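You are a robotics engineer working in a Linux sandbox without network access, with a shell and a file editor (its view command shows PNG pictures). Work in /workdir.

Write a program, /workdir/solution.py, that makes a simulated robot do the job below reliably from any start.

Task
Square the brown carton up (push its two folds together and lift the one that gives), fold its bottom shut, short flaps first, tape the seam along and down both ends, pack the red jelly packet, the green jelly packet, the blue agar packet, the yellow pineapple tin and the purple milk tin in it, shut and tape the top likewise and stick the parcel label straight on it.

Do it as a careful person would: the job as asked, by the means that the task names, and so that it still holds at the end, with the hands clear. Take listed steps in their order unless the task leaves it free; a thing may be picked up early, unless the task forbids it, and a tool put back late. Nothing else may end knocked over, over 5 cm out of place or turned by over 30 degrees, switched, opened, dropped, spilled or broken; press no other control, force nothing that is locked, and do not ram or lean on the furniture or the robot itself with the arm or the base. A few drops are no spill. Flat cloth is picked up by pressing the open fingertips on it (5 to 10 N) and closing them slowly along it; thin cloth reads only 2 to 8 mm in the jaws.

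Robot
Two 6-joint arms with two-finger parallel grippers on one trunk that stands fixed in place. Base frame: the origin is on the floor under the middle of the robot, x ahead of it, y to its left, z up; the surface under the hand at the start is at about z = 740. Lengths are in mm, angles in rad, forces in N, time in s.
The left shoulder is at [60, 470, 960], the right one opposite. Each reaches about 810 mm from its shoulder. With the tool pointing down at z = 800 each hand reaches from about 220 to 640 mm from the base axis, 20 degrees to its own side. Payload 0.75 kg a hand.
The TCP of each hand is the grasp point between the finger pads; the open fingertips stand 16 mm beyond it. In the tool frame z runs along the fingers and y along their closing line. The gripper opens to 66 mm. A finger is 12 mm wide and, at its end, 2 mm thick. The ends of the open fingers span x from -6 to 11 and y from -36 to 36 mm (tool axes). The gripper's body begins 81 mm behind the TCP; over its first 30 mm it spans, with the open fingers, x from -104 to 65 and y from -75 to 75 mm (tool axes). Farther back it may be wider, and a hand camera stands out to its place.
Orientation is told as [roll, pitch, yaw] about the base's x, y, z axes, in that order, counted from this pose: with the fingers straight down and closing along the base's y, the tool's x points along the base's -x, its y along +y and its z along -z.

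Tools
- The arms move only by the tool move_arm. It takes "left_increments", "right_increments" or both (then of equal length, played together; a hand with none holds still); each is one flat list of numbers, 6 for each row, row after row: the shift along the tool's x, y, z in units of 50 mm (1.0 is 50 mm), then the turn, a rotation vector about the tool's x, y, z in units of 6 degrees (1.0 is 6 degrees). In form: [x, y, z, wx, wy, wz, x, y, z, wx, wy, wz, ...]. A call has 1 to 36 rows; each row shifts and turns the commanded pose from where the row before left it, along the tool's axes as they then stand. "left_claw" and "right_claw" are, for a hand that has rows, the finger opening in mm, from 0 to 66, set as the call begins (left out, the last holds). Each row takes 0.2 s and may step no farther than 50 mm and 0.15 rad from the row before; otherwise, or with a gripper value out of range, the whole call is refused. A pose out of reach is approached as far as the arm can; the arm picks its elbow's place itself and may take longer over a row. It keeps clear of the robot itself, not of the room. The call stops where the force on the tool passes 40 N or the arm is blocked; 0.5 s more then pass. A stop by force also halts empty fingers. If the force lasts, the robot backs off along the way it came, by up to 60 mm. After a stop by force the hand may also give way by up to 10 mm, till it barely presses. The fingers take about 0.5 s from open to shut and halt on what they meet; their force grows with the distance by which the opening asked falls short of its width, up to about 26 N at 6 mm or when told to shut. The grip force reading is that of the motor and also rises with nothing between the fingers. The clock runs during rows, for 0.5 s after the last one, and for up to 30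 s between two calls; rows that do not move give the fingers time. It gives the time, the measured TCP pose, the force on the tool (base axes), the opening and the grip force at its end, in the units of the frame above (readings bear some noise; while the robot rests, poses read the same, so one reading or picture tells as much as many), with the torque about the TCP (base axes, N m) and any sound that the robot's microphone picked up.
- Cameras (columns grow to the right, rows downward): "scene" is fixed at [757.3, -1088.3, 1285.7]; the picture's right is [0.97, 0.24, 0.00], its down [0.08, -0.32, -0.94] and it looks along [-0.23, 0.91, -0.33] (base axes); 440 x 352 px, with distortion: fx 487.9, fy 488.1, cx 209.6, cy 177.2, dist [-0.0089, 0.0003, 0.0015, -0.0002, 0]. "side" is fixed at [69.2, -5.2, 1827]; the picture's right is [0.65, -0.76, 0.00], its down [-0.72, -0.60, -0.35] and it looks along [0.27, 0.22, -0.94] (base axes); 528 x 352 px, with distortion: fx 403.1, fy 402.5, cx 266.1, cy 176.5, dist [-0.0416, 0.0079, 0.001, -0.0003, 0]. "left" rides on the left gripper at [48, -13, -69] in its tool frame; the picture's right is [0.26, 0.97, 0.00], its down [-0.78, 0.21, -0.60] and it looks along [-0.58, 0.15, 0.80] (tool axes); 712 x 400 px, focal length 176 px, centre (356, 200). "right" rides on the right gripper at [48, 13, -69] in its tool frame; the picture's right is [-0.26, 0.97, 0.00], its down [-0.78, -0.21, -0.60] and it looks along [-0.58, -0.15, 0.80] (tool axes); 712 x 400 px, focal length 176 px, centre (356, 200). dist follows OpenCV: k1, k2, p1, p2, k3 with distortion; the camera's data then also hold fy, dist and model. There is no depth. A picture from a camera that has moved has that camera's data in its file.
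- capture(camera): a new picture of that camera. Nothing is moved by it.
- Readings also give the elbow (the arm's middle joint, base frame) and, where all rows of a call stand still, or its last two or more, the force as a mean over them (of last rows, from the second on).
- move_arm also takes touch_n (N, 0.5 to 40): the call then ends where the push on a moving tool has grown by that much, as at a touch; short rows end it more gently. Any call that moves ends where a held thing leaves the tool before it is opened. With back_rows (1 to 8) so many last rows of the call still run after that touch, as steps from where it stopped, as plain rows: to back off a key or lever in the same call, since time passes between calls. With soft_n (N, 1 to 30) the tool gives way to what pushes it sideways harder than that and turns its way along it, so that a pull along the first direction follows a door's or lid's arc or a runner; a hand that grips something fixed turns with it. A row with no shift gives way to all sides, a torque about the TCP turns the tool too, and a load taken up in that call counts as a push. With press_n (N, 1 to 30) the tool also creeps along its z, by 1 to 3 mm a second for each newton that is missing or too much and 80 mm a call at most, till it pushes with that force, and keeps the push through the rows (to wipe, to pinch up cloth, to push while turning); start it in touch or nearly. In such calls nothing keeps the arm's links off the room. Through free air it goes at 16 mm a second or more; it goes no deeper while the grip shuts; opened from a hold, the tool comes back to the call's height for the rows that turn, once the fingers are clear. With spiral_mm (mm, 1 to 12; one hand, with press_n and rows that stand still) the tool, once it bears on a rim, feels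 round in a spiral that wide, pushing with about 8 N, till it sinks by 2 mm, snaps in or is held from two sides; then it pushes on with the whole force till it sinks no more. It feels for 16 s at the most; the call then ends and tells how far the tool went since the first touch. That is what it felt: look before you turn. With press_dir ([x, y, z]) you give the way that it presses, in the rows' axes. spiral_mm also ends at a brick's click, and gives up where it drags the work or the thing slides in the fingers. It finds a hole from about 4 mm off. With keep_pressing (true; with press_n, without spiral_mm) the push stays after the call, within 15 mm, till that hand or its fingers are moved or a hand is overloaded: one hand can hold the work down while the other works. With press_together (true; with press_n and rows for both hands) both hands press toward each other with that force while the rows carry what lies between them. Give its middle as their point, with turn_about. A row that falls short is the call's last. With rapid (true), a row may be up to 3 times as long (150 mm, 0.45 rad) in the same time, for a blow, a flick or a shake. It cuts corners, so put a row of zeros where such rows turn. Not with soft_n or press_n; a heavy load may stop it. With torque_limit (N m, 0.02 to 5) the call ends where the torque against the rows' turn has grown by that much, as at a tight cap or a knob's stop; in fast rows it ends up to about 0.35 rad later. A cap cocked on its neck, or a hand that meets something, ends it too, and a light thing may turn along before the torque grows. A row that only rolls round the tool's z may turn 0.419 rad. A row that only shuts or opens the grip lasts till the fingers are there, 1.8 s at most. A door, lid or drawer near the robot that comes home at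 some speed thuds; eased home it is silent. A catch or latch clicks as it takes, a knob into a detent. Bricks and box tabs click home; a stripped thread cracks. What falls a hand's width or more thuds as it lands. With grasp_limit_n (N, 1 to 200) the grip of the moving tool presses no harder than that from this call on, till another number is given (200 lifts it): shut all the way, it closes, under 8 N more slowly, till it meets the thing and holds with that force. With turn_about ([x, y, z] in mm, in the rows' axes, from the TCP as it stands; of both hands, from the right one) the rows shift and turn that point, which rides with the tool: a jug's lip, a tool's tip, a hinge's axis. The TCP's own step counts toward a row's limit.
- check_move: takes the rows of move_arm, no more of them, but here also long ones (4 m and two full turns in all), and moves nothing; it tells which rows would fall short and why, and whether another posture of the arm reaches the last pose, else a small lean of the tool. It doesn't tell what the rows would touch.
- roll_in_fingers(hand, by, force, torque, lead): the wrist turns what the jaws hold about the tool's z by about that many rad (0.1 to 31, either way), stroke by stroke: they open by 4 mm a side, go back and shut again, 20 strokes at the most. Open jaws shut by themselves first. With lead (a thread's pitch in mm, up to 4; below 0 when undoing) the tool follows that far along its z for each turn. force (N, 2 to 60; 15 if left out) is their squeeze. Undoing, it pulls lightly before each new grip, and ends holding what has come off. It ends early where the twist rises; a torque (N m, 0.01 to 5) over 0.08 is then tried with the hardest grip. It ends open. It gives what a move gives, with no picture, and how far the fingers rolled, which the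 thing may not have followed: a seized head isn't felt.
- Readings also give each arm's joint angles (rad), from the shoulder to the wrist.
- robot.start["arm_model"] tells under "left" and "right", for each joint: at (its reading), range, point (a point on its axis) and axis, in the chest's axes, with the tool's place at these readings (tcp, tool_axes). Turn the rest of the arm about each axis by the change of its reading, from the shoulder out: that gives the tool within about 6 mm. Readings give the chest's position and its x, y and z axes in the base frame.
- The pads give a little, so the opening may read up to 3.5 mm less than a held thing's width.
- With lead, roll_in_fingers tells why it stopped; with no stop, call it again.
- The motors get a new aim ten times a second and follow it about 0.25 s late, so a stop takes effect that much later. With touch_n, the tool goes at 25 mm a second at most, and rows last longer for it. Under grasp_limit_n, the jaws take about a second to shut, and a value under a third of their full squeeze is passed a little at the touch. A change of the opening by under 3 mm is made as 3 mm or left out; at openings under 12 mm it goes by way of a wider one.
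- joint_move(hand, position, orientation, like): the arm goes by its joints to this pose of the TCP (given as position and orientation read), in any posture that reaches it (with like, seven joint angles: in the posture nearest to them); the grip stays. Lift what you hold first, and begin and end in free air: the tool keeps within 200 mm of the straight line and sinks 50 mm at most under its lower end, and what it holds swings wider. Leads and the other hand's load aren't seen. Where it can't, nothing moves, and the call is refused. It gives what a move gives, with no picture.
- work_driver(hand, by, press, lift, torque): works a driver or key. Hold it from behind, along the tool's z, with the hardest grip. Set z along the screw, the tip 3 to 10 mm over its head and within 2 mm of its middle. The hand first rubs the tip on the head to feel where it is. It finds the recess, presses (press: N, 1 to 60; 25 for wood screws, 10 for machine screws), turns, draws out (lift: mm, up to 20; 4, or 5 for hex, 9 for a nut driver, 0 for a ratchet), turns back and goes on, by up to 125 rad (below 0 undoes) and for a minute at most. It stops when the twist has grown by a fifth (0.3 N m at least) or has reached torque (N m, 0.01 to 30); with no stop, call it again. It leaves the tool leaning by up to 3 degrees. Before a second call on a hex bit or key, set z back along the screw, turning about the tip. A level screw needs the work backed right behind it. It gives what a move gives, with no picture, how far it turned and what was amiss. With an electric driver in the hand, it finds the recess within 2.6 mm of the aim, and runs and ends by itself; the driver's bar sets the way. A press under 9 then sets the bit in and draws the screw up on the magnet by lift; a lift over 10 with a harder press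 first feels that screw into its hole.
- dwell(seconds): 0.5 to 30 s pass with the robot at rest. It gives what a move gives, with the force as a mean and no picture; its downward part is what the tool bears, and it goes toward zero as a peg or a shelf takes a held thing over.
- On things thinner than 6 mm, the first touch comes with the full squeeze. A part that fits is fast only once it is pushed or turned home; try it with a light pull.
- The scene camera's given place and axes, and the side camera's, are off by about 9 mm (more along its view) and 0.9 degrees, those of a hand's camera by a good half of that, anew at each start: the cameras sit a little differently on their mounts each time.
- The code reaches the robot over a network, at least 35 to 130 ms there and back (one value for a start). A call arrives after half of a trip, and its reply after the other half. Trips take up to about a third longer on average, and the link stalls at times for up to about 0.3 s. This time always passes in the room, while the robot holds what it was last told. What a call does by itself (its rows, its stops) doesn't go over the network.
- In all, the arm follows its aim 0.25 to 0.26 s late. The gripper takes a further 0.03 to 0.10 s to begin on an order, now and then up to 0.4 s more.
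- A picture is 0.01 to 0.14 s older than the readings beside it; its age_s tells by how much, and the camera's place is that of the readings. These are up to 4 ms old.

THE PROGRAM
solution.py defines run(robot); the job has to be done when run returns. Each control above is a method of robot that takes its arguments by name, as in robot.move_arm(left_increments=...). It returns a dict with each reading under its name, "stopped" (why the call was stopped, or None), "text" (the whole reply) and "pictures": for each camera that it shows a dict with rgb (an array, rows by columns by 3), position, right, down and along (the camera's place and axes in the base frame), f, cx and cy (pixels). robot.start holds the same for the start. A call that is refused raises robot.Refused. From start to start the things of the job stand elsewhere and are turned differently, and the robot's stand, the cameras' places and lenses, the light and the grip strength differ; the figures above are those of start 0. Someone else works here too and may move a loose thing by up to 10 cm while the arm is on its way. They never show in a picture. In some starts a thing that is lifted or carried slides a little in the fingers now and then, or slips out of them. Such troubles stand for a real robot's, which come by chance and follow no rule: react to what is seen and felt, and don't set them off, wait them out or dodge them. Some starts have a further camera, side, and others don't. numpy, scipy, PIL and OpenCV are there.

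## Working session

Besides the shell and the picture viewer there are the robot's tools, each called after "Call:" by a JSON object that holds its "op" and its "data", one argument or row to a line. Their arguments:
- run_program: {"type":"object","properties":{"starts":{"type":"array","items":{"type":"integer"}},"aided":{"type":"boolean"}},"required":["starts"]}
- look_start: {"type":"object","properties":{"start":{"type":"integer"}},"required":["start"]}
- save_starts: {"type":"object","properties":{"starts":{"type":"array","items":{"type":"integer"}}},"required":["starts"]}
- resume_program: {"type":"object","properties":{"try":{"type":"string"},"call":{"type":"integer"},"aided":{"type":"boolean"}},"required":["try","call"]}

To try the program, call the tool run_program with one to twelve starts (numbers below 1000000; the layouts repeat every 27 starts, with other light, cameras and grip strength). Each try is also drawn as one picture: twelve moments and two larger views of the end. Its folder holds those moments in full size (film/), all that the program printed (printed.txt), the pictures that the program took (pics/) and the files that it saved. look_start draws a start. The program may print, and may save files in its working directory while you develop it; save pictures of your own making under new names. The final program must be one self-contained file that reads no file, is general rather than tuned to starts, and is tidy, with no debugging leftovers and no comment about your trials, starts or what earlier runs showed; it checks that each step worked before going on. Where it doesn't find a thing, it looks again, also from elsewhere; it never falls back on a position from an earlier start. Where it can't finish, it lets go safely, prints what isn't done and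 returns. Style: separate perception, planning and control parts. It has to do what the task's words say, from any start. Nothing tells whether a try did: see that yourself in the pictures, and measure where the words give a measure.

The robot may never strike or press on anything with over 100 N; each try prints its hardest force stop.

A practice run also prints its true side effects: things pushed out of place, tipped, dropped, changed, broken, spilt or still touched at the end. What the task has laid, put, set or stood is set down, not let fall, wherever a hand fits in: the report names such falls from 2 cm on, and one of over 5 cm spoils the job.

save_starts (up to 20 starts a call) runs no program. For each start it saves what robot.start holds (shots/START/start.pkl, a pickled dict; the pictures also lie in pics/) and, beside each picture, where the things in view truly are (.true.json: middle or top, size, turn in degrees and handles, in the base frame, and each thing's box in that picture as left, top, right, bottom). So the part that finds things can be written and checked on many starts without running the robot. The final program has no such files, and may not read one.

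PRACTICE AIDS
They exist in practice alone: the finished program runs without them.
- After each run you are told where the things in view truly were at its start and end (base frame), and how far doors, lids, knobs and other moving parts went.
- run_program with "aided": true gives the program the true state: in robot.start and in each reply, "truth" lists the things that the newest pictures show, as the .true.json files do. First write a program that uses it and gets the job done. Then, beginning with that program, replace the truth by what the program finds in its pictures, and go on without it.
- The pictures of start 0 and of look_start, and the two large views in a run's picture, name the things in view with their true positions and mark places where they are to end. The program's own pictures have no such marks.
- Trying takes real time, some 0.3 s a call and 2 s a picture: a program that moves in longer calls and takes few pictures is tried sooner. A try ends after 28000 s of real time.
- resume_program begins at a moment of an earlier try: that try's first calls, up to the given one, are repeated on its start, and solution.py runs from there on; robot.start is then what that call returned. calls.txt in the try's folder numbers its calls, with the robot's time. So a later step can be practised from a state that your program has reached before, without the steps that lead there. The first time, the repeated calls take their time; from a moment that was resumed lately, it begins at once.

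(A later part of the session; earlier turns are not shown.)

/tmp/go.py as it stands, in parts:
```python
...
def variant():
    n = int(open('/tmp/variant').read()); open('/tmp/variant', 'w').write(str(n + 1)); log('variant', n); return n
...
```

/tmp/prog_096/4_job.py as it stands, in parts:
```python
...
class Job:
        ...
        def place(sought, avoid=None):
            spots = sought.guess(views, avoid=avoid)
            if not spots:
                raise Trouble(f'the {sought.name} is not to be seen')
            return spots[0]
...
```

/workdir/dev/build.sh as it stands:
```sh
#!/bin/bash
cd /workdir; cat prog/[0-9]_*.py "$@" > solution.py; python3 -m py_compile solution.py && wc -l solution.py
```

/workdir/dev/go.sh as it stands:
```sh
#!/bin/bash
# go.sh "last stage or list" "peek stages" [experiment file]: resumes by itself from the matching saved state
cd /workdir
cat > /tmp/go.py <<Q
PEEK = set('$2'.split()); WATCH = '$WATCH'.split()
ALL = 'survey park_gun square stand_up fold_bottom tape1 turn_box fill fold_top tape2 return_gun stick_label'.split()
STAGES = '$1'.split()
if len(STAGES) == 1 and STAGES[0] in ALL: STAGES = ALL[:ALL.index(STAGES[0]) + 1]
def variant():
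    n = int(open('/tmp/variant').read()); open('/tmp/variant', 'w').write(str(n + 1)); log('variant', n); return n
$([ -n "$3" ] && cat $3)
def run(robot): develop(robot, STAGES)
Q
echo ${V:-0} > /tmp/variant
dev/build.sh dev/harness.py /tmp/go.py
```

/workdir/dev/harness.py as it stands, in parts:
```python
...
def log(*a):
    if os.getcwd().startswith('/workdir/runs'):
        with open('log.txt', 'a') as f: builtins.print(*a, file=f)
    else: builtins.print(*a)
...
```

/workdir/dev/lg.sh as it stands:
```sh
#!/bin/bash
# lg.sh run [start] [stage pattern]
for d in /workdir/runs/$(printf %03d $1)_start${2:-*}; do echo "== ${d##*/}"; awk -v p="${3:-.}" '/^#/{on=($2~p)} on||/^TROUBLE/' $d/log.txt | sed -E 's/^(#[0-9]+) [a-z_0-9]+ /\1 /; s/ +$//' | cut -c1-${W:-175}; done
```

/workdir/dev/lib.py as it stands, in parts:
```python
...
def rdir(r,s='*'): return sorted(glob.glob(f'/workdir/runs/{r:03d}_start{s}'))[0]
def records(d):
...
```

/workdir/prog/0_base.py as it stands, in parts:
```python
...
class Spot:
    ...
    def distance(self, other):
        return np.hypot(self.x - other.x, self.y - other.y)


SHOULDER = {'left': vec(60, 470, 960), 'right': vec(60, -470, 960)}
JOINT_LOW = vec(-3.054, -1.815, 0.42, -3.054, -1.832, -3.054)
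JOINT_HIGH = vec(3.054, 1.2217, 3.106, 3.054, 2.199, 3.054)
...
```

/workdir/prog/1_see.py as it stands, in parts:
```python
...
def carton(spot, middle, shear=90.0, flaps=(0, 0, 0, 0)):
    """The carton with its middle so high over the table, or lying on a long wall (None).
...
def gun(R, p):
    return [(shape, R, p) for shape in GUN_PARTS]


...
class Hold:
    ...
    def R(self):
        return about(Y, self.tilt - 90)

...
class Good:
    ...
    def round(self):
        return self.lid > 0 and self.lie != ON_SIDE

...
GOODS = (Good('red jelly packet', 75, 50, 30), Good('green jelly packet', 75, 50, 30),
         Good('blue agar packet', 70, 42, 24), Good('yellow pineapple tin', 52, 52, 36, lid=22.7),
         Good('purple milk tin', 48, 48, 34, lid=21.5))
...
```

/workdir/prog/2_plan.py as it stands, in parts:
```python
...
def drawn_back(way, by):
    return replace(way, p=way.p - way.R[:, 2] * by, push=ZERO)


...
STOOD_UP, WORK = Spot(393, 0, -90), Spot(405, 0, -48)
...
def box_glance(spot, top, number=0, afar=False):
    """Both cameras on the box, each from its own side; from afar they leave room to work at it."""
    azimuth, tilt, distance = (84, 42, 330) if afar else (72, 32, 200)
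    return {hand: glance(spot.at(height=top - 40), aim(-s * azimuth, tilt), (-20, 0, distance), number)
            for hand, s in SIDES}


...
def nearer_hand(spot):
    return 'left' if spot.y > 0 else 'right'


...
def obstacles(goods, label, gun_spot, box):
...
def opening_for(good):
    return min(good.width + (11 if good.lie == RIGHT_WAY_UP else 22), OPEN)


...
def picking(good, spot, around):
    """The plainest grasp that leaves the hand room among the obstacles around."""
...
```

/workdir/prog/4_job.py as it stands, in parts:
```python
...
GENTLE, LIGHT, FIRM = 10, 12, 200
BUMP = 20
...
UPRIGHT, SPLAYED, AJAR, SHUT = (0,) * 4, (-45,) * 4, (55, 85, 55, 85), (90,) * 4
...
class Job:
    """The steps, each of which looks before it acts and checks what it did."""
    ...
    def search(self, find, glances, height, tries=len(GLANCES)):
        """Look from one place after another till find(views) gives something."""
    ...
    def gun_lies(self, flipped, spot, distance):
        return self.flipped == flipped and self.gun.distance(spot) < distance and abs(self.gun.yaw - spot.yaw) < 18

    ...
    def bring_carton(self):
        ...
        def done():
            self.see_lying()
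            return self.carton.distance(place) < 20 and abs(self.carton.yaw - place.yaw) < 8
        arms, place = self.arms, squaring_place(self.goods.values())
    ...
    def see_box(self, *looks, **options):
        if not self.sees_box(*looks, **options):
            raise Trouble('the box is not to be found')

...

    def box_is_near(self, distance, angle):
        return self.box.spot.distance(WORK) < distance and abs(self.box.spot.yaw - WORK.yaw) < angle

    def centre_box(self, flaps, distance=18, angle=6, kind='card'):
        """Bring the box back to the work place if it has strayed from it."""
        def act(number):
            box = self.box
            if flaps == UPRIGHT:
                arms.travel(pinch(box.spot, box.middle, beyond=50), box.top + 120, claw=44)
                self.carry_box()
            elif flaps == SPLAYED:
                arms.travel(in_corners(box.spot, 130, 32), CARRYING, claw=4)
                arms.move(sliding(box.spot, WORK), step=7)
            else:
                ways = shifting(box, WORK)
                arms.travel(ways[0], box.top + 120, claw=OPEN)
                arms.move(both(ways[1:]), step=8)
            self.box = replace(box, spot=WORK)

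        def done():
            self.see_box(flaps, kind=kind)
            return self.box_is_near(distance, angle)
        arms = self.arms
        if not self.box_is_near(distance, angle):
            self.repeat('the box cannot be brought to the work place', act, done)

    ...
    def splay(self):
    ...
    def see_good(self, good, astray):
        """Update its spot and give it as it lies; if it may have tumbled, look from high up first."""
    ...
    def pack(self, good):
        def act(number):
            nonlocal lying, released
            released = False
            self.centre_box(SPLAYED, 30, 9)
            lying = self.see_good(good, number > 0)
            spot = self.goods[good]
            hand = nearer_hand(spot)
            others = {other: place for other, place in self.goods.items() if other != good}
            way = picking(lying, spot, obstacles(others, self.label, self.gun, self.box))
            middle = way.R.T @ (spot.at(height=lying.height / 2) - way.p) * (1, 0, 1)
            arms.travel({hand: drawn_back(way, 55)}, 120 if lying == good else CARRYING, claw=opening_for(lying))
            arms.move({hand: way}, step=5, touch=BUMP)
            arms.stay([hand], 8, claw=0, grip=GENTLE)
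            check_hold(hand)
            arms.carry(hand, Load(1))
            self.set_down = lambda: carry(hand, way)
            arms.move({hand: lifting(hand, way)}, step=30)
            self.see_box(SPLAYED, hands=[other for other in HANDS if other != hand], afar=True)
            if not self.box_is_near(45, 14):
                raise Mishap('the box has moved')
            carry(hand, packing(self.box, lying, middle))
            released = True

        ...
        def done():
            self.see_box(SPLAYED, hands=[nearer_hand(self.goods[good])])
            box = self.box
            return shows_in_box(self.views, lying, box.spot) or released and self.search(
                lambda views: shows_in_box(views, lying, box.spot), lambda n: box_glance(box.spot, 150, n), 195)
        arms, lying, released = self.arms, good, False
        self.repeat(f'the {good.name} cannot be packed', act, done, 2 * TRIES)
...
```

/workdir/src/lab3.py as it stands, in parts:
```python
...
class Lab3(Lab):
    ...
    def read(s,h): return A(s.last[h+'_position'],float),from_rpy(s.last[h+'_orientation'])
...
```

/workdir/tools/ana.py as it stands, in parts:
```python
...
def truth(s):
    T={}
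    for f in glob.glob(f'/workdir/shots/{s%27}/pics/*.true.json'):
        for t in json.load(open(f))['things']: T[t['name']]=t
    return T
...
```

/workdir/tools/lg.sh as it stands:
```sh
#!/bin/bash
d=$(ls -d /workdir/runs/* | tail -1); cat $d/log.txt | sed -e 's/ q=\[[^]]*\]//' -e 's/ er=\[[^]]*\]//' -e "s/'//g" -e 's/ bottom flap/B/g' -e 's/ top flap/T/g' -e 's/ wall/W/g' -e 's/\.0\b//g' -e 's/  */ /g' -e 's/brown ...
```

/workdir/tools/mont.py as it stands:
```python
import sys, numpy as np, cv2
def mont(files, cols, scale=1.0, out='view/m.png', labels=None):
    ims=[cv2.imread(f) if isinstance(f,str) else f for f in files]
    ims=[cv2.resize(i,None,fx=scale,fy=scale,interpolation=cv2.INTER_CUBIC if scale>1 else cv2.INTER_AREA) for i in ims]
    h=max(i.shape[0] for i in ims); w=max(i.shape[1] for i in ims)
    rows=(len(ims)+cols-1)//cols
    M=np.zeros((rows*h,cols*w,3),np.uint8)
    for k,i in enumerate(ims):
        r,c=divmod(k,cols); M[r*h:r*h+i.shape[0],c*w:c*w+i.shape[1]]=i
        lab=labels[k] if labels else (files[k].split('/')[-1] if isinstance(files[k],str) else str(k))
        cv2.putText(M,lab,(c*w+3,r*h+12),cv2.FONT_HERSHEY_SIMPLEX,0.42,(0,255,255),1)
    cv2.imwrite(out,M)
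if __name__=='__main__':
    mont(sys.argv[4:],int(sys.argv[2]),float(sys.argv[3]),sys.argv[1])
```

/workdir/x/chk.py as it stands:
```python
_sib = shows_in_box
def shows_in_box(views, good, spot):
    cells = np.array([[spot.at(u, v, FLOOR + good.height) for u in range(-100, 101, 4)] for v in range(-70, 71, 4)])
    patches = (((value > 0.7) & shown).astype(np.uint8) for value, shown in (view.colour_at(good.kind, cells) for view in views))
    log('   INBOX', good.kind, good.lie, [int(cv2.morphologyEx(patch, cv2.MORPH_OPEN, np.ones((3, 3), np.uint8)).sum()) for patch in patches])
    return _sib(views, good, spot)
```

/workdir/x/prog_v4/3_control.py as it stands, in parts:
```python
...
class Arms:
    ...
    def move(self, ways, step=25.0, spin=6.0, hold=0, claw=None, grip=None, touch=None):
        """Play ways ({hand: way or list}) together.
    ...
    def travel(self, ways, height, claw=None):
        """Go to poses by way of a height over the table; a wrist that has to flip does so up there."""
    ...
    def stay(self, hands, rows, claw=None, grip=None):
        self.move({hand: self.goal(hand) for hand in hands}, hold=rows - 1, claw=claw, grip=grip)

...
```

Call:
{"op": "resume_program", "data": {
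  "try": "139_start1025",
  "call": 245,
  "aided": true
}}

```text
start 1025: the program ran to its end; ended at 1017 s after 284 calls; force stops 0; side effects: none; picture: runs/140_start1025/film.png
truly, at the start (base frame, mm): brown carton middle [476.0, 39.0, 742.0], turned -102.0 degrees; red jelly packet middle [330.0, 269.0, 755.0], turned -101.0 degrees; brown carton inside top [437.0, 47.0, 818.0], turned -102.0 degrees; green jelly packet middle [411.0, 234.0, 755.0], turned -80.0 degrees; blue agar packet middle [408.0, 384.0, 752.0], turned -123.0 degrees; yellow pineapple tin middle [322.0, 401.0, 758.0], turned -90.0 degrees; purple milk tin middle [372.0, -446.0, 757.0], turned -90.0 degrees; parcel label middle [550.0, 277.0, 815.0], turned -119.0 degrees; brown carton back bottom flap middle [362.0, -90.0, 751.0], turned to 0.0 degrees (shut 90.0, open 0.0); brown carton front bottom flap middle [394.0, 57.0, 742.0], turned to 0.0 degrees (shut 90.0, open 0.0); brown carton back wall middle [444.0, -108.0, 751.0], turned to 178.0 degrees (shut 90.0, open 0.0); brown carton left bottom flap middle [404.0, 85.0, 748.0], turned to 0.0 degrees (shut 90.0, open 0.0); label feeder middle [572.0, 265.0, 777.0], turned -119.0 degrees; brown carton left wall middle [483.0, 68.0, 748.0], turned to 2.0 degrees (shut 90.0, open 0.0); brown carton back top flap middle [526.0, -126.0, 751.0], turned to 0.0 degrees (shut 90.0, open 0.0); brown carton front top flap middle [558.0, 21.0, 742.0], turned to 0.0 degrees (shut 90.0, open 0.0)
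truly, at the end (base frame, mm): brown carton middle [451.0, 46.0, 787.0], turned -52.0 degrees; red jelly packet middle [440.0, 17.0, 761.0], turned 128.0 degrees; brown carton inside top [390.0, -1.0, 748.0], turned -52.0 degrees; green jelly packet middle [398.0, -75.0, 762.0], turned -54.0 degrees; blue agar packet middle [315.0, 26.0, 782.0], turned 134.0 degrees; yellow pineapple tin middle [378.0, 76.0, 773.0], turned -51.0 degrees; purple milk tin middle [368.0, 1.0, 763.0], turned -136.0 degrees; parcel label middle [550.0, 277.0, 815.0], turned -119.0 degrees; red tape gun middle [472.0, -560.0, 767.0], turned -180.0 degrees; brown carton left top flap middle [312.0, 98.0, 860.0], turned to -36.5 degrees (shut 90.0, open 0.0); label feeder middle [572.0, 265.0, 777.0], turned -119.0 degrees; brown carton right top flap middle [473.0, -105.0, 860.0], turned to -36.7 degrees (shut 90.0, open 0.0); brown carton back top flap middle [316.0, -68.0, 863.0], turned to -37.3 degrees (shut 90.0, open 0.0); brown carton front top flap middle [468.0, 59.0, 864.0], turned to -34.7 degrees (shut 90.0, open 0.0); brown carton left wall middle [327.0, 80.0, 787.0], turned to 87.4 degrees (shut 90.0, open 0.0)
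truly, parts that move: brown carton back bottom flap turns from 90 (shut) to 0 (open) degrees: 0 at the start, 0 to 90.3 on the way, 90 at the end; brown carton front bottom flap turns from 90 (shut) to 0 (open) degrees: 0 at the start, 0 to 90.4 on the way, 90.2 at the end; brown carton back wall turns from 90 (shut) to 0 (open) degrees: 178 at the start, 92.6 to 178 on the way, 92.6 at the end; brown carton left bottom flap turns from 90 (shut) to 0 (open) degrees: 0 at the start, 0 to 95 on the way, 89.9 at the end; brown carton left wall turns from 90 (shut) to 0 (open) degrees: 2 at the start, 2 to 87.4 on the way, 87.4 at the end; brown carton back top flap turns from 90 (shut) to 0 (open) degrees: 0 at the start, -73.6 to 0.6 on the way, -37.3 at the end; brown carton front top flap turns from 90 (shut) to 0 (open) degrees: 0 at the start, -72.2 to 0.5 on the way, -34.7 at the end; brown carton left top flap turns from 90 (shut) to 0 (open) degrees: 0.8 at the start, -72.3 to 0.8 on the way, -36.5 at the end
TROUBLE fill Trouble('the purple milk tin is not to be found')
```

```bash
cd /workdir && grep -v -E "^#.* \| r " runs/140_start1025/log.txt | cut -c1-130 | sed -n 1,135p
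```

```text
RESUMED 139_start1025/after_tumble.pkl 1.6
   fit card [414  17 -50  92 -36 -36 -37 -36] m0.94 n286 s0.4
#255 fill l [330 306 845] e[-6 2 1] F[0 0 3] g66/0  
   fit red None
#257 fill l [324 264 923] e[-3 -3 2] F[1 0 4] g66/0  
   fit red None
#259 fill l [353 387 856] e[0 -1 0] F[1 0 4] g66/0  
   fit red [305 133 -18] m0.72 n83 s1.9
#261 fill l [266 147 846] e[-1 1 2] F[0 0 4] g66/0  
   fit red None
#263 fill l [302 134 922] e[-1 0 1] F[0 0 3] g66/0  
   fit red None
#265 fill l [182 174 857] e[-4 2 1] F[0 0 4] g66/0  
   fit red None
#267 fill l [222 78 889] e[2 2 1] F[-1 -1 3] g66/0  
   fit red None
#269 fill l [268 231 888] e[-1 2 0] F[0 -1 3] g66/0  
   fit red None
#271 fill l [217 162 944] e[-1 1 3] F[0 0 3] g66/0  
   fit red None
   fit red None
   fit red None
   fit red None
   fit red [ 324  256 -104] m0.58 n193 s0.6
#291 fill l [327 281 863] e[-3 0 1] F[0 0 4] g66/0  
#292 fill l [320 258 813] e[-3 1 -1] F[2 1 3] g66/0  
#293 fill l [320 257 812] e[-4 1 -2] F[-1 0 4] g50/9  
#294 fill l [328 279 955] e[-1 -1 0] F[2 -1 -5] g50/10  
#295 fill r [388 -217 1081] e[-1 0 1] F[0 -1 3] g66/0  
   fit card [415  17 -50  93 -37 -36 -35 -37] m0.96 n197 s0.9
#297 fill l [470 -18 883] e[-1 0 3] F[0 -1 2] g50/10  
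#298 fill l [470 -18 830] e[-1 -1 0] F[1 -1 3] g50/10  
#299 fill l [471 -18 829] e[0 0 -1] F[0 0 2] g56/0  
#300 fill l [472 -17 931] e[1 0 1] F[1 -3 -4] g56/0  
#301 fill l [376 134 1007] e[-1 0 0] F[7 -5 1] g66/0  
   fit card None
   fit card [451 -53 -81  92 -38 -35 -36 -37] m0.89 n184 s0.7
   INBOX red 3 [118]
   fit card [398  -3 -51  92 -36 -36 -35 -36] m0.95 n273 s0.4
#309 fill l [410 273 840] e[-1 0 -4] F[0 1 2] g66/0  
   fit green [438 230 -84] m0.85 n89 s0.7
#311 fill l [430 272 843] e[-4 2 -1] F[0 0 3] g66/0  
   fit green [439 229 -83] m0.84 n89 s0.6
#313 fill l [418 254 818] e[-1 1 -1] F[1 1 2] g63/0  
#314 fill l [439 229 773] e[1 0 -1] F[-4 2 3] g63/0  
#315 fill l [440 228 772] e[1 -2 -1] F[-1 2 1] g55/8  
#316 fill l [422 251 954] e[1 0 -1] F[1 0 -6] g55/9  
#317 fill r [374 -236 1082] e[0 2 2] F[7 2 1] g66/0  
   fit card [399  -4 -51  93 -37 -36 -32 -37] m0.98 n191 s0.9
#319 fill l [415 -69 842] e[-2 0 3] F[0 -1 3] g55/8  
#320 fill l [415 -71 794] e[-1 -1 5] F[0 0 4] g55/10  
#321 fill l [413 -68 786] e[-4 1 -3] F[-5 7 3] g60/0  
#322 fill l [419 -68 933] e[3 1 3] F[2 -3 -4] g60/0  
#323 fill l [362 114 1010] e[1 0 3] F[6 -6 1] g66/0  
   fit card [398  -4 -51  93 -36 -38 -36 -36] m0.96 n132 s0.7
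   INBOX green 0 [97]
#325 fill l [419 398 844] e[-2 3 -3] F[1 0 3] g66/0  
   fit blue None
#327 fill l [383 342 907] e[-5 0 0] F[1 -1 3] g66/0  
   fit blue None
#329 fill l [459 462 886] e[-4 3 -1] F[1 0 3] g66/0  
   fit blue [ 394  357 -124] m0.72 n33 s2.0
#331 fill l [411 359 846] e[0 0 -1] F[1 0 3] g66/0  
   fit blue None
#333 fill l [376 309 905] e[-1 2 -1] F[0 0 3] g66/0  
   fit blue None
#335 fill l [451 425 889] e[-3 2 3] F[1 -1 3] g66/0  
   fit blue [381 349 -34] m0.86 n38 s1.1
#337 fill l [367 354 845] e[-4 -1 -2] F[1 0 4] g66/0  
   fit blue [ 473  394 -130] m0.66 n21 s3.0
   fit blue None
   fit blue None
   fit blue None
   fit blue [ 409  380 -124] m0.52 n177 s0.6
#357 fill l [409 386 861] e[-5 0 -2] F[2 -1 3] g66/0  
#358 fill l [407 381 808] e[-2 1 -1] F[1 -1 3] g66/0  
#359 fill l [406 380 806] e[-3 0 -3] F[0 0 2] g41/9  
#360 fill l [411 384 952] e[-2 -1 -3] F[0 -1 -4] g41/8  
#361 fill r [373 -237 1082] e[-1 1 2] F[0 0 4] g66/0  
   fit card [399  -3 -51  93 -37 -36 -33 -37] m0.96 n190 s0.9
#363 fill l [339 34 874] e[-1 0 1] F[0 -2 2] g41/9  
#364 fill l [339 33 824] e[-1 -1 1] F[0 0 3] g41/9  
#365 fill l [337 33 820] e[-2 -1 -2] F[-2 2 3] g48/0  
#366 fill l [341 34 929] e[1 0 -1] F[2 -2 -4] g48/0  
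#367 fill l [362 114 1004] e[1 0 -3] F[7 -5 1] g66/0  
   fit card [399  -5 -52  92 -36 -39 -35 -36] m0.97 n132 s0.6
   INBOX blue 3 [76]
#369 fill l [325 414 856] e[-2 2 -3] F[0 0 3] g66/0  
   fit yellow None
#371 fill l [336 349 917] e[-2 -1 -1] F[0 0 4] g66/0  
   fit yellow None
#373 fill l [313 486 898] e[0 0 -1] F[-1 0 3] g66/0  
   fit yellow None
#375 fill l [246 403 908] e[0 -1 -1] F[0 0 3] g66/0  
   fit yellow None
#377 fill l [403 429 909] e[-1 -3 0] F[2 -1 3] g66/0  
   fit yellow None
#379 fill l [324 427 966] e[0 0 -2] F[6 0 0] g66/0  
   fit yellow None
   fit yellow None
   fit yellow None
   fit yellow [ 270  388 -168] m0.38 n44 s1.1
#399 fill l [274 389 845] e[-4 -1 0] F[1 0 3] g57/0  
#400 fill l [267 388 790] e[-3 0 -1] F[1 1 4] g57/0  
#401 fill l [266 387 788] e[-4 -1 -3] F[-1 1 2] g36/8  
#402 fill l [274 390 954] e[-3 0 -1] F[1 0 -4] g36/8  
#403 fill r [373 -237 1082] e[-1 2 2] F[4 1 2] g66/0  
   fit card [400  -5 -52  93 -37 -36 -33 -37] m0.97 n194 s0.9
#405 fill l [373 66 862] e[-3 0 7] F[-2 0 7] g36/8  
#406 fill l [374 64 807] e[-2 -1 1] F[-3 2 4] g36/8  
#407 fill l [375 65 805] e[-1 0 0] F[1 0 4] g42/0  
#408 fill l [374 66 930] e[-2 1 0] F[1 -2 -4] g42/0  
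#409 fill l [360 112 1005] e[-2 -1 -2] F[6 -7 1] g66/0  
   fit card [399  -5 -52  92 -36 -38 -36 -36] m0.96 n133 s0.6
   INBOX yellow 2 [9]
   CHECK shows_in_box False
   INBOX yellow 2 [0, 80]
#414 fill r [379 -443 860] e[-4 4 2] F[1 0 4] g66/0  
   fit purple None
#416 fill r [445 -468 906] e[-3 2 -2] F[2 0 3] g66/0  
   fit purple None
#418 fill r [315 -417 910] e[-2 6 2] F[1 0 5] g66/0  
   fit purple None
#420 fill r [355 -519 906] e[-1 3 -2] F[1 0 3] g66/0  
   fit purple None
#422 fill r [407 -367 905] e[-3 4 -3] F[0 0 4] g66/0  
   fit purple None
#424 fill r [384 -447 966] e[1 0 -2] F[8 0 0] g66/0  
   fit purple None
   fit purple [ 375 -419    0] m0.38 n49 s25.0
   fit purple [ 380 -440    4] m0.35 n55 s23.4
   fit purple [ 377 -433  183] m0.56 n90 s1.6
#444 fill r [374 -419 842] e[-3 4 -1] F[2 1 4] g56/0  
#445 fill r [373 -428 789] e[-4 5 0] F[1 1 3] g56/0  
#446 fill r [372 -429 788] e[-6 4 -1] F[1 1 3] g35/9  
```

```bash
cd /workdir && grep -v -E "^#.* \| r " runs/140_start1025/log.txt | cut -c1-130 | sed -n 136,200p; cat > x/t3.py <<'E'
exec(open('/workdir/dev/lib.py').read())
d=rdir(int(sys.argv[1])); ns=[int(a) for a in sys.argv[2:]]; R=[r for r in records(d) if r['n'] in ns]
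mont([cv2.imread(r['file'])[0:230,190:520] for r in R],4,1.15,'view/m.png',[str(r['n']) for r in R])
E
python3 x/t3.py 140 302 324 368 410 412 413 454 456 457 459 460 462 463
```

```text
#447 fill r [373 -420 955] e[-4 4 0] F[0 0 -6] g34/9  
#448 fill l [374 230 1079] e[-1 0 -1] F[0 1 3] g66/0  
   fit card [400  -6 -52  92 -38 -39 -35 -36] m0.93 n215 s0.8
#451 fill r [395 14 863] e[-5 6 10] F[1 1 2] g34/8  
#452 fill r [395 16 816] e[-5 7 14] F[0 1 8] g34/9  
#453 fill r [395 15 812] e[-5 6 10] F[0 0 2] g40/1  
#454 fill r [395 13 940] e[-4 5 10] F[0 1 -4] g40/0  
#455 fill r [361 -122 1012] e[-2 1 5] F[6 5 2] g66/0  
   fit card [399  -3 -52  93 -37 -37 -35 -39] m0.87 n153 s0.6
   INBOX purple 2 [0]
   CHECK shows_in_box False
   INBOX purple 2 [0, 0]
   CHECK shows_in_box False
   INBOX purple 2 [0, 0]
   CHECK shows_in_box False
   INBOX purple 2 [0, 0]
   CHECK shows_in_box False
   INBOX purple 2 [0, 0]
   CHECK shows_in_box False
   INBOX purple 2 [0, 0]
   CHECK shows_in_box False
   INBOX purple 2 [0, 0]
   CHECK shows_in_box False
   fit purple None
   fit purple None
   fit purple None
   fit purple None
   fit purple None
   fit purple None
   fit purple None
   fit purple None
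   fit purple None
TROUBLE fill Trouble('the purple milk tin is not to be found')
      T [451.0, 46.0, 787.0] y-52 t90 sh ? b:?,?,?,? t:-35,-37,-37,-36
```

View /workdir/view/m.png

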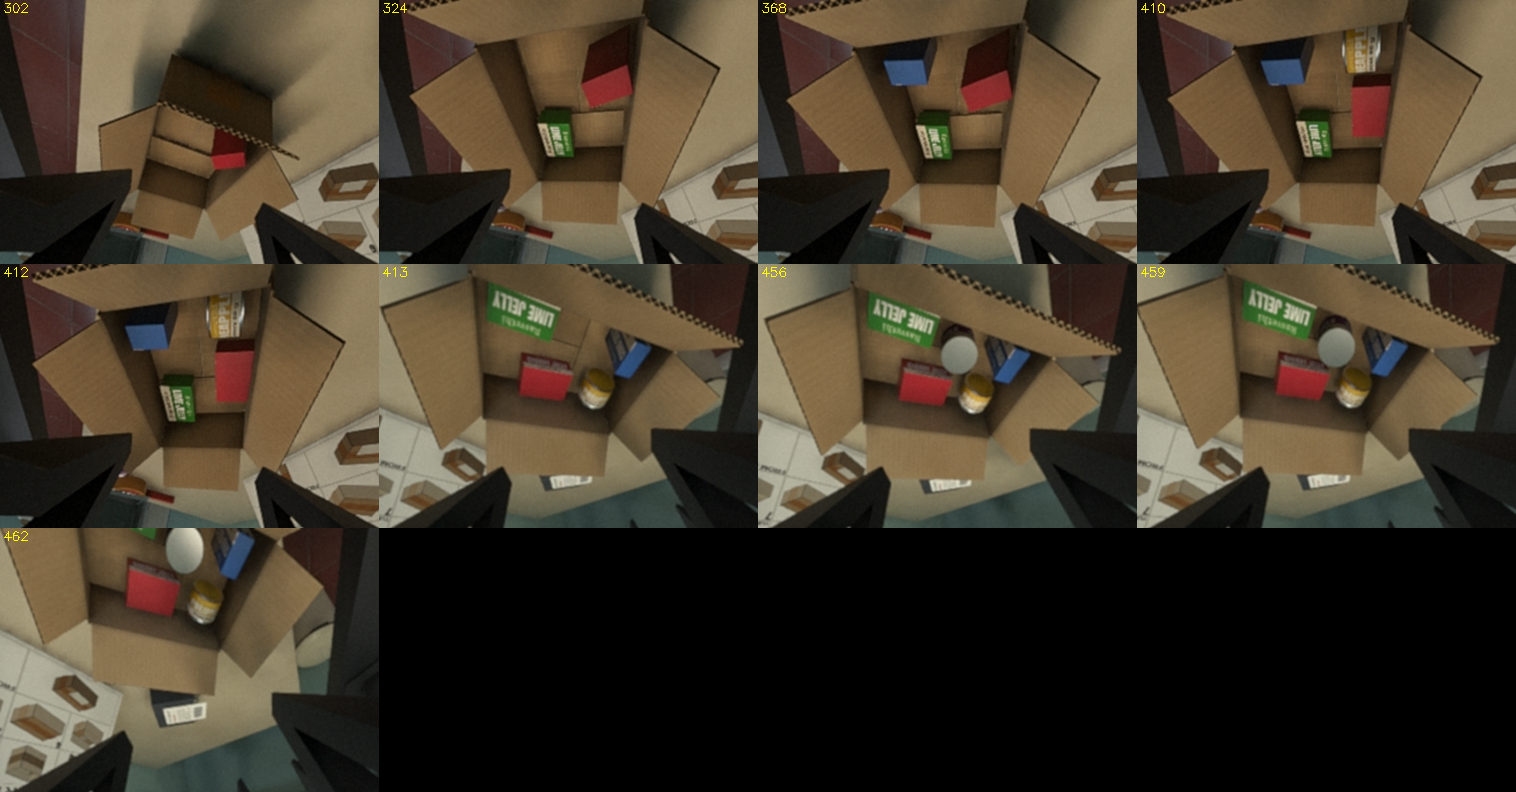

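```bash
cd /workdir && cat > dev/ed.py <<'E'
def edit(p,pairs):
    p='/workdir/prog/'+p; s=open(p).read()
    for a,b in pairs:
        assert s.count(a)==1,(s.count(a),a)
        s=s.replace(a,b)
    open(p,'w').write(s)
E
python3 - <<'E'
exec(open('/workdir/dev/ed.py').read())
edit('0_base.py',[("""        return np.hypot(self.x - other.x, self.y - other.y)
""","""        return np.hypot(self.x - other.x, self.y - other.y)

    def is_near(self, other, distance, angle):
        return self.distance(other) < distance and abs(self.yaw - other.yaw) < angle
""")])
edit('4_job.py',[("self.gun.distance(spot) < distance and abs(self.gun.yaw - spot.yaw) < 18","self.gun.is_near(spot, distance, 18)"),
("self.carton.distance(place) < 20 and abs(self.carton.yaw - place.yaw) < 8","self.carton.is_near(place, 20, 8)"),
("""    def box_is_near(self, distance, angle):
        return self.box.spot.distance(WORK) < distance and abs(self.box.spot.yaw - WORK.yaw) < angle

""",""),
("            return self.box_is_near(distance, angle)\n","            return self.box.spot.is_near(WORK, distance, angle)\n"),
("        if not self.box_is_near(distance, angle):\n","        if not self.box.spot.is_near(WORK, distance, angle):\n"),
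("self.box_is_near(45, 14)","self.box.spot.is_near(WORK, 45, 14)"),
('''            self.see_box(SPLAYED, hands=[nearer_hand(self.goods[good])])
            box = self.box
            return shows_in_box(self.views, lying, box.spot) or released and self.search(
                lambda views: shows_in_box(views, lying, box.spot), lambda n: box_glance(box.spot, 150, n), 195)
''','''            """It shows in the box, or it was held till the fingers opened in a box that has stayed put."""
            before = self.box.spot
            self.see_box(SPLAYED, hands=[nearer_hand(self.goods[good])])
            spot = self.box.spot
            return shows_in_box(self.views, lying, spot) or released and (spot.is_near(before, 15, 8) or self.search(
                lambda views: shows_in_box(views, lying, spot), lambda n: box_glance(spot, 150, n), 195))
''')])
E
grep -n "box_is_near" dev/*.py prog/*.py; V=0 dev/go.sh "turn_box fill fold_top" "" x/chk.py
```

```text
2694 solution.py
```

Call:
{"op": "resume_program", "data": {
  "try": "138_start1025",
  "call": 176,
  "aided": true
}}

```text
start 1025: the program ran to its end; ended at 732 s after 134 calls; force stops 0; side effects: none; picture: runs/141_start1025/film.png
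truly, at the start (base frame, mm): brown carton middle [476.0, 39.0, 742.0], turned -102.0 degrees; red jelly packet middle [330.0, 269.0, 755.0], turned -101.0 degrees; brown carton inside top [437.0, 47.0, 818.0], turned -102.0 degrees; green jelly packet middle [411.0, 234.0, 755.0], turned -80.0 degrees; blue agar packet middle [408.0, 384.0, 752.0], turned -123.0 degrees; yellow pineapple tin middle [322.0, 401.0, 758.0], turned -90.0 degrees; purple milk tin middle [372.0, -446.0, 757.0], turned -90.0 degrees; parcel label middle [550.0, 277.0, 815.0], turned -119.0 degrees; brown carton back bottom flap middle [362.0, -90.0, 751.0], turned to 0.0 degrees (shut 90.0, open 0.0); brown carton front bottom flap middle [394.0, 57.0, 742.0], turned to 0.0 degrees (shut 90.0, open 0.0); brown carton back wall middle [444.0, -108.0, 751.0], turned to 178.0 degrees (shut 90.0, open 0.0); brown carton left bottom flap middle [404.0, 85.0, 748.0], turned to 0.0 degrees (shut 90.0, open 0.0); label feeder middle [572.0, 265.0, 777.0], turned -119.0 degrees; brown carton left wall middle [483.0, 68.0, 748.0], turned to 2.0 degrees (shut 90.0, open 0.0); brown carton back top flap middle [526.0, -126.0, 751.0], turned to 0.0 degrees (shut 90.0, open 0.0); brown carton front top flap middle [558.0, 21.0, 742.0], turned to 0.0 degrees (shut 90.0, open 0.0)
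truly, at the end (base frame, mm): brown carton middle [447.0, 53.0, 787.0], turned -52.0 degrees; red jelly packet middle [459.0, -17.0, 772.0], turned -53.0 degrees; brown carton inside top [387.0, 6.0, 748.0], turned -52.0 degrees; green jelly packet middle [393.0, -69.0, 762.0], turned -53.0 degrees; blue agar packet middle [324.0, 36.0, 759.0], turned -56.0 degrees; parcel label middle [550.0, 277.0, 815.0], turned -119.0 degrees; brown carton back top flap middle [354.0, -29.0, 857.0], turned to 51.7 degrees (shut 90.0, open 0.0); brown carton left top flap middle [347.0, 58.0, 830.0], turned to 88.8 degrees (shut 90.0, open 0.0); brown carton front top flap middle [423.0, 34.0, 856.0], turned to 53.0 degrees (shut 90.0, open 0.0); brown carton right top flap middle [430.0, -52.0, 830.0], turned to 88.7 degrees (shut 90.0, open 0.0); brown carton left wall middle [322.0, 87.0, 787.0], turned to 87.5 degrees (shut 90.0, open 0.0); brown carton back wall middle [331.0, -47.0, 787.0], turned to 92.5 degrees (shut 90.0, open 0.0); brown carton right wall middle [455.0, -81.0, 787.0], turned to 87.5 degrees (shut 90.0, open 0.0); brown carton left bottom flap middle [347.0, 58.0, 745.0], turned to 89.8 degrees (shut 90.0, open 0.0); brown carton back bottom flap middle [360.0, -23.0, 742.0], turned to 90.1 degrees (shut 90.0, open 0.0); brown carton right bottom flap middle [430.0, -52.0, 745.0], turned to 89.8 degrees (shut 90.0, open 0.0)
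truly, parts that move: brown carton back bottom flap turns from 90 (shut) to 0 (open) degrees: 0 at the start, 0 to 90.3 on the way, 90.1 at the end; brown carton front bottom flap turns from 90 (shut) to 0 (open) degrees: 0 at the start, 0 to 90.3 on the way, 90.1 at the end; brown carton back wall turns from 90 (shut) to 0 (open) degrees: 178 at the start, 92.5 to 178 on the way, 92.5 at the end; brown carton left bottom flap turns from 90 (shut) to 0 (open) degrees: 0 at the start, 0 to 95 on the way, 89.8 at the end; brown carton left wall turns from 90 (shut) to 0 (open) degrees: 2 at the start, 2 to 87.5 on the way, 87.5 at the end; brown carton back top flap turns from 90 (shut) to 0 (open) degrees: 0 at the start, -74.2 to 90.3 on the way, 51.7 at the end; brown carton front top flap turns from 90 (shut) to 0 (open) degrees: 0 at the start, -71.7 to 90.4 on the way, 53 at the end; brown carton left top flap turns from 90 (shut) to 0 (open) degrees: 0.8 at the start, -70.5 to 117.5 on the way, 88.8 at the end
fill 288; fold_top 310;
```

```bash
cd /workdir && grep -v -E "^#.* \| r " runs/141_start1025/log.txt | cut -c1-130 | sed -n 1,42p; echo; dev/lg.sh 138 1030 tape1 | cut -c1-150 | grep -v "^   fit gun" | sed -n 1,75p
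```

```text
RESUMED 138_start1025/after_turn_box.pkl 1.0
   fit card [410  15 -50  92 -37 -40 -37 -35] m0.95 n291 s0.4
#186 fill l [343 309 842] e[-4 0 -2] F[1 0 3] g66/0  
   fit red [ 337  267 -100] m0.77 n90 s0.5
#188 fill l [338 292 816] e[-4 -1 -1] F[-1 1 2] g63/0  
#189 fill l [336 267 769] e[-1 0 0] F[-3 2 4] g60/0  
#190 fill l [338 265 770] e[1 -3 1] F[0 1 2] g30/9  
   LETGO Mishap('the fingers do not hold the red jelly packet')
#192 fill r [364 -137 1053] e[2 1 4] F[0 1 -4] g66/0  
#194 fill l [341 290 1002] e[-1 -1 2] F[1 -1 -4] g66/0  
#196 fill l [373 132 1009] e[1 1 2] F[-1 -1 2] g66/0  
   fit card [410  14 -50  92 -36 -41 -37 -35] m0.99 n143 s0.7
   INBOX red 0 [0]
   CHECK shows_in_box False
   fit red None
   fit red [ 329 -773 -180] m0.34 n74 s0.9
   fit red [ 337  258 -101] m0.42 n179 s0.4
   fit red None
#216 fill l [339 284 838] e[-3 0 0] F[2 0 4] g51/0  
#217 fill l [333 261 786] e[-4 2 -3] F[-4 2 4] g51/0  
#218 fill l [335 258 786] e[-2 0 -3] F[-2 2 3] g30/9  
#219 fill l [339 280 953] e[-2 -1 -2] F[1 -1 -5] g30/9  
#220 fill r [383 -219 1080] e[-2 1 0] F[-1 -1 1] g66/0  
   fit card [412  15 -50  93 -37 -39 -35 -36] m0.95 n189 s0.8
#222 fill l [471 -19 853] e[0 -2 0] F[1 0 2] g30/9  
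#223 fill l [470 -18 803] e[-1 -2 0] F[1 -1 1] g30/9  
#224 fill l [470 -15 799] e[-1 1 -3] F[-2 4 1] g36/0  
#225 fill l [470 -17 932] e[-1 -1 2] F[2 -2 -4] g36/0  
#226 fill l [378 131 1007] e[5 -1 0] F[7 -6 1] g66/0  
   fit card [410  14 -50  92 -37 -40 -37 -35] m0.97 n139 s0.6
   INBOX red 2 [57]
#228 fill l [413 273 841] e[2 0 -3] F[1 0 4] g66/0  
   fit green [418 233 -80] m0.85 n88 s0.5
#230 fill l [415 256 815] e[1 -3 -2] F[1 -1 3] g63/0  
#231 fill l [417 233 768] e[-1 0 -1] F[-3 2 2] g63/0  
#232 fill l [419 231 768] e[2 -2 -1] F[-3 1 4] g50/10  
#233 fill l [415 256 956] e[1 1 1] F[0 0 -6] g50/9  
#234 fill r [384 -219 1078] e[-2 2 -2] F[-1 0 1] g66/0  
   fit card [411  15 -50  93 -37 -40 -36 -36] m0.95 n191 s0.8
#236 fill l [428 -52 839] e[0 -2 2] F[0 0 3] g50/10  
#237 fill l [427 -53 788] e[-2 -3 2] F[-1 -1 3] g50/9  
#238 fill l [426 -53 786] e[-3 -3 0] F[2 -3 4] g55/0  

== 138_start1030
#110 r [565 -641 857] e[1 -3 -2] F[2 0 4] g66/0
#112 r [542 -641 817] e[0 -2 -1] F[12 -4 -4] g51/0
#113 r [530 -638 775] e[3 1 2] F[11 -4 -4] g51/0
#114 r [530 -638 775] e[2 1 2] F[9 -4 0] g22/9
#115 r [461 -639 914] e[3 0 -3] F[9 -4 -2] g22/11
#116 r [460 -640 914] e[2 -1 -3] F[6 -1 -5] g22/32
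#117 r [396 -641 948] e[1 -2 -3] F[7 -4 -5] g22/32
#118 r [399 -242 1017] e[1 0 2] F[-6 -2 -6] g22/32
#119 l [358 -24 1075] e[-1 0 1] F[-5 6 -1] g66/0
#121 l [366 118 1074] e[0 -1 0] F[7 -5 1] g66/0
   fit card [403   0 -45  88  52  89  51  83] m0.97 n245 s0.7
#123 l [420 -15 1006] e[-1 0 -1] F[-9 10 -3] g66/0
#124 l [429 -10 924] e[0 0 2] F[-6 5 20] g66/0
#125 r [284 121 1056] e[4 0 2] F[-3 -12 -7] g22/33
#126 r [303 104 1051] e[20 -9 -1] F[-6 -3 -5] g24/33
#127 r [310 97 1101] e[19 -8 -4] F[-4 7 -10] g24/33 rip
#128 r [340 66 1140] e[4 0 -2] F[6 15 0] g22/32 rip
#129 r [338 61 1136] e[3 -5 10] F[1 5 15] g22/33
#130 r [351 48 1136] e[2 -3 11] F[1 8 14] g22/32 rip
#131 l [476 97 1010] e[0 0 2] F[11 -5 -1] g66/0
#133 r [559 -165 1079] e[6 -9 -8] F[-8 -2 0] g24/34 rip
#134 l [375 34 936] e[-1 -1 0] F[0 -1 3] g66/0 rip
#135 l [374 36 925] e[-1 1 3] F[3 0 30] g66/0
#137 r [611 -214 955] e[1 -2 -2] F[6 -7 1] g22/33
#138 r [551 -150 1042] e[4 -1 3] F[15 -1 -4] g23/33
#139 r [495 -236 1149] e[4 -2 -2] F[11 3 -2] g22/33 snap
#140 l [376 36 981] e[1 0 0] F[1 -1 -5] g66/0
#141 r [389 -641 1015] e[2 -2 0] F[0 0 -1] g22/32
#142 r [414 -640 1010] e[2 -1 2] F[-6 4 -7] g22/33
#143 r [415 -639 960] e[3 0 2] F[0 -1 0] g22/33
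#144 r [547 -640 775] e[2 -1 2] F[-10 4 3] g22/14
#145 r [548 -640 773] e[3 -1 0] F[-2 0 2] g55/0
#146 r [547 -639 833] e[2 0 0] F[0 0 -5] g55/0
#147 l [367 117 1028] e[2 0 0] F[2 -2 -4] g66/0 | r [367 -117 1029] e[1 0 2] F[7 6 2] g66/0
   fit taped card [403   2 -46  87  89  91  89  90] m0.92 n340 s0.5
#150 l [291 169 1017] e[1 -1 1] F[5 -4 1] g66/0 | r [461 -175 1018] e[2 0 2] F[-8 -4 -3] g66/0
   CHECK seam_is_taped False
#153 l [305 141 1096] e[2 1 1] F[-4 4 -4] g66/0 | r [464 -142 1095] e[2 0 0] F[-10 -6 -6] g66/0
   CHECK seam_is_taped False
#156 r [579 -642 860] e[-1 -3 1] F[2 -1 3] g66/0
#158 r [550 -641 820] e[0 0 2] F[12 -4 -4] g52/0
#159 r [537 -642 775] e[1 -1 2] F[11 -3 -5] g52/0
#160 r [536 -642 775] e[1 -2 2] F[10 -2 0] g22/10
#161 r [468 -641 916] e[1 -1 0] F[10 -3 -4] g22/11
#162 r [468 -642 916] e[1 -1 -1] F[9 -4 -4] g22/32
#163 r [404 -641 947] e[1 -1 -4] F[7 -6 -4] g22/32
#164 r [400 -242 1017] e[2 0 1] F[-8 -2 -6] g22/32
#165 l [359 -23 1077] e[-1 1 3] F[-5 8 -2] g66/0
#167 l [363 118 1030] e[-1 -1 1] F[6 -6 0] g66/0
   fit taped card [401   2 -46  90  87  91  84  90] m0.94 n182 s1.1
#169 l [416 -11 1006] e[-3 1 -2] F[-6 8 -2] g66/0
#170 l [427 -8 924] e[0 -1 2] F[-7 4 21] g66/0
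#171 r [279 123 1059] e[2 -1 5] F[-3 -13 -7] g22/32
#172 r [302 106 1055] e[22 -9 3] F[-6 -7 -5] g23/33
#173 r [310 99 1103] e[22 -9 -2] F[-3 6 -10] g23/33 rip, rip
#174 r [337 68 1141] e[5 0 -1] F[6 15 -1] g22/32
#175 r [336 65 1130] e[3 -3 4] F[2 6 13] g22/32
#176 r [351 49 1130] e[4 -4 4] F[0 7 12] g22/32
#177 l [475 100 1008] e[1 0 0] F[11 -5 0] g66/0
#179 r [558 -163 1080] e[8 -9 -7] F[-8 0 0] g23/33
#180 l [373 40 936] e[1 2 0] F[1 0 4] g66/0
#181 l [373 40 925] e[0 2 2] F[0 1 31] g66/0
#183 r [610 -218 958] e[4 -7 1] F[7 -7 2] g22/33
#184 r [549 -151 1043] e[5 -4 4] F[9 -2 -4] g23/33
#185 r [492 -234 1148] e[5 -1 -3] F[10 3 -1] g22/33
#186 l [374 39 981] e[1 1 0] F[0 -1 -5] g66/0
#187 r [390 -639 1018] e[3 0 2] F[0 1 -1] g22/33
#188 r [415 -639 1010] e[3 0 2] F[-6 4 -8] g22/33
#189 r [416 -639 961] e[3 0 3] F[0 -1 0] g22/32
#190 r [547 -640 776] e[2 -1 3] F[-10 2 5] g22/14
#191 r [547 -639 772] e[2 0 -1] F[-10 3 1] g55/0
#192 r [546 -639 834] e[1 0 1] F[0 1 -4] g55/0
#193 l [365 120 1029] e[2 0 1] F[2 -2 -4] g66/0 | r [364 -114 1029] e[2 1 1] F[7 7 2] g66/0
   fit taped card [408  -4 -48  86  91  91  89  89] m0.88 n315 s0.5
```

```bash
cd /workdir && dev/lg.sh 138 1030 tape1 | cut -c1-150 | grep -v "^   fit gun" | sed -n 76,130p | grep -E "CHECK|fit|rip|snap"; python3 - <<'E'
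exec(open('/workdir/dev/lib.py').read())
d=rdir(138,1030); R=[r for r in records(d) if r['tag']=='tape1' and r['n'] in (148,149,151,152,154,155,194,195,197,198,200,201,240,241,243,244)]
mont([cv2.imread(r['file'])[0:230,190:520] for r in R],4,1.15,'view/m.png',[str(r['n']) for r in R])
E
```

```text
   CHECK seam_is_taped False
   CHECK seam_is_taped False
   fit taped card [406  -4 -47  88  87  90  87  89] m0.94 n178 s0.9
#219 r [324 95 1100] e[27 -10 -4] F[-3 7 -10] g24/33 rip, rip
#221 r [344 62 1129] e[4 -3 4] F[1 6 13] g22/32 rip
#222 r [358 46 1131] e[4 -4 6] F[1 9 11] g22/33 rip
#225 r [558 -172 1080] e[8 -8 -7] F[-8 -1 0] g23/32 rip
#231 r [490 -240 1150] e[4 1 -1] F[11 2 -2] g22/33 snap
   fit taped card [413  -8 -50  86  89  91  89  90] m0.91 n293 s0.5
```

View /workdir/view/m.png

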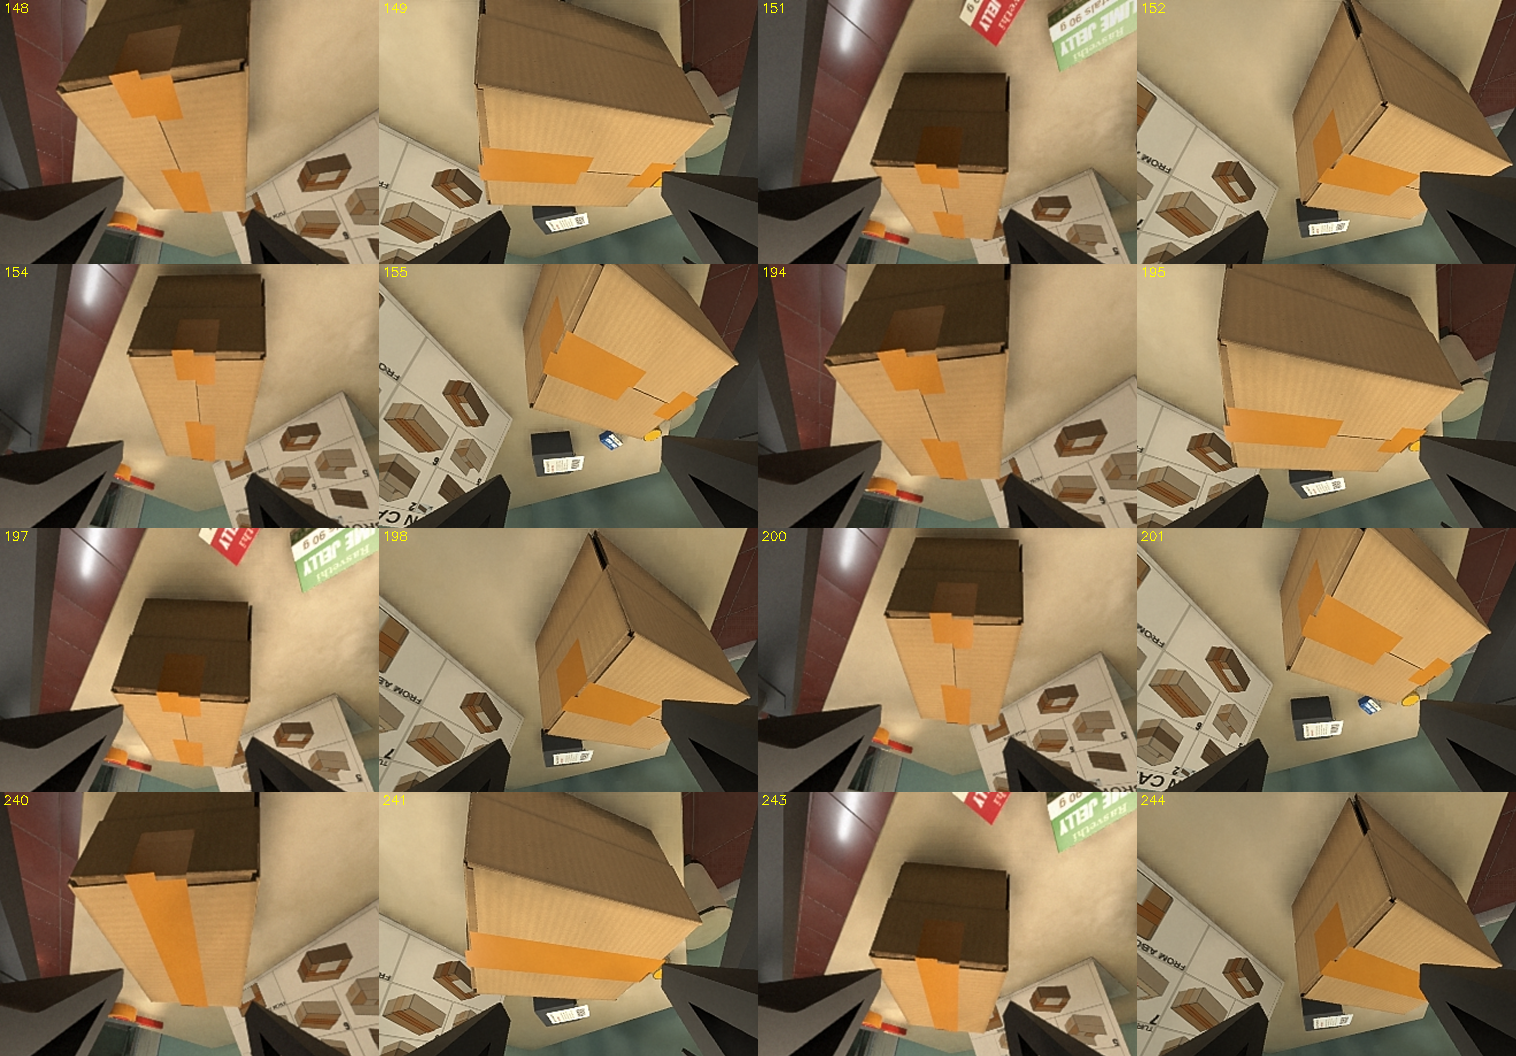

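```bash
cd /workdir && cat > x/tip.py <<'E'
def _first(self):
    arms = self.arms; R = arms.robot
    self.splay(); good = GOODS[0]
    self.see_good(good, False); spot = self.goods[good]; hand = 'left'
    others = {o: p for o, p in self.goods.items() if o != good}
    way = picking(good, spot, obstacles(others, self.label, self.gun, self.box)); log('WAY', way.p, np.round(way.R, 2).tolist())
    def pk():
        R.capture(camera='left'); t = R.truth[good.name]; log('   P', R.n, t['centre'], t['yaw'], t['tilt'], t['foot_top_z'])
    arms.travel({hand: drawn_back(way, 55)}, 120, claw=opening_for(good)); pk()
    arms.move({hand: way}, step=5, touch=BUMP); pk()
    if variant() == 0:
        arms.stay([hand], 8, claw=0, grip=GENTLE); pk()
    else:
        for g in (55, 51, 47, 43, 38): arms.stay([hand], 3, claw=g, grip=GENTLE); pk()
Job.first = _first
E
V=0 dev/go.sh "turn_box first" "" x/tip.py
```

```text
2703 solution.py
```

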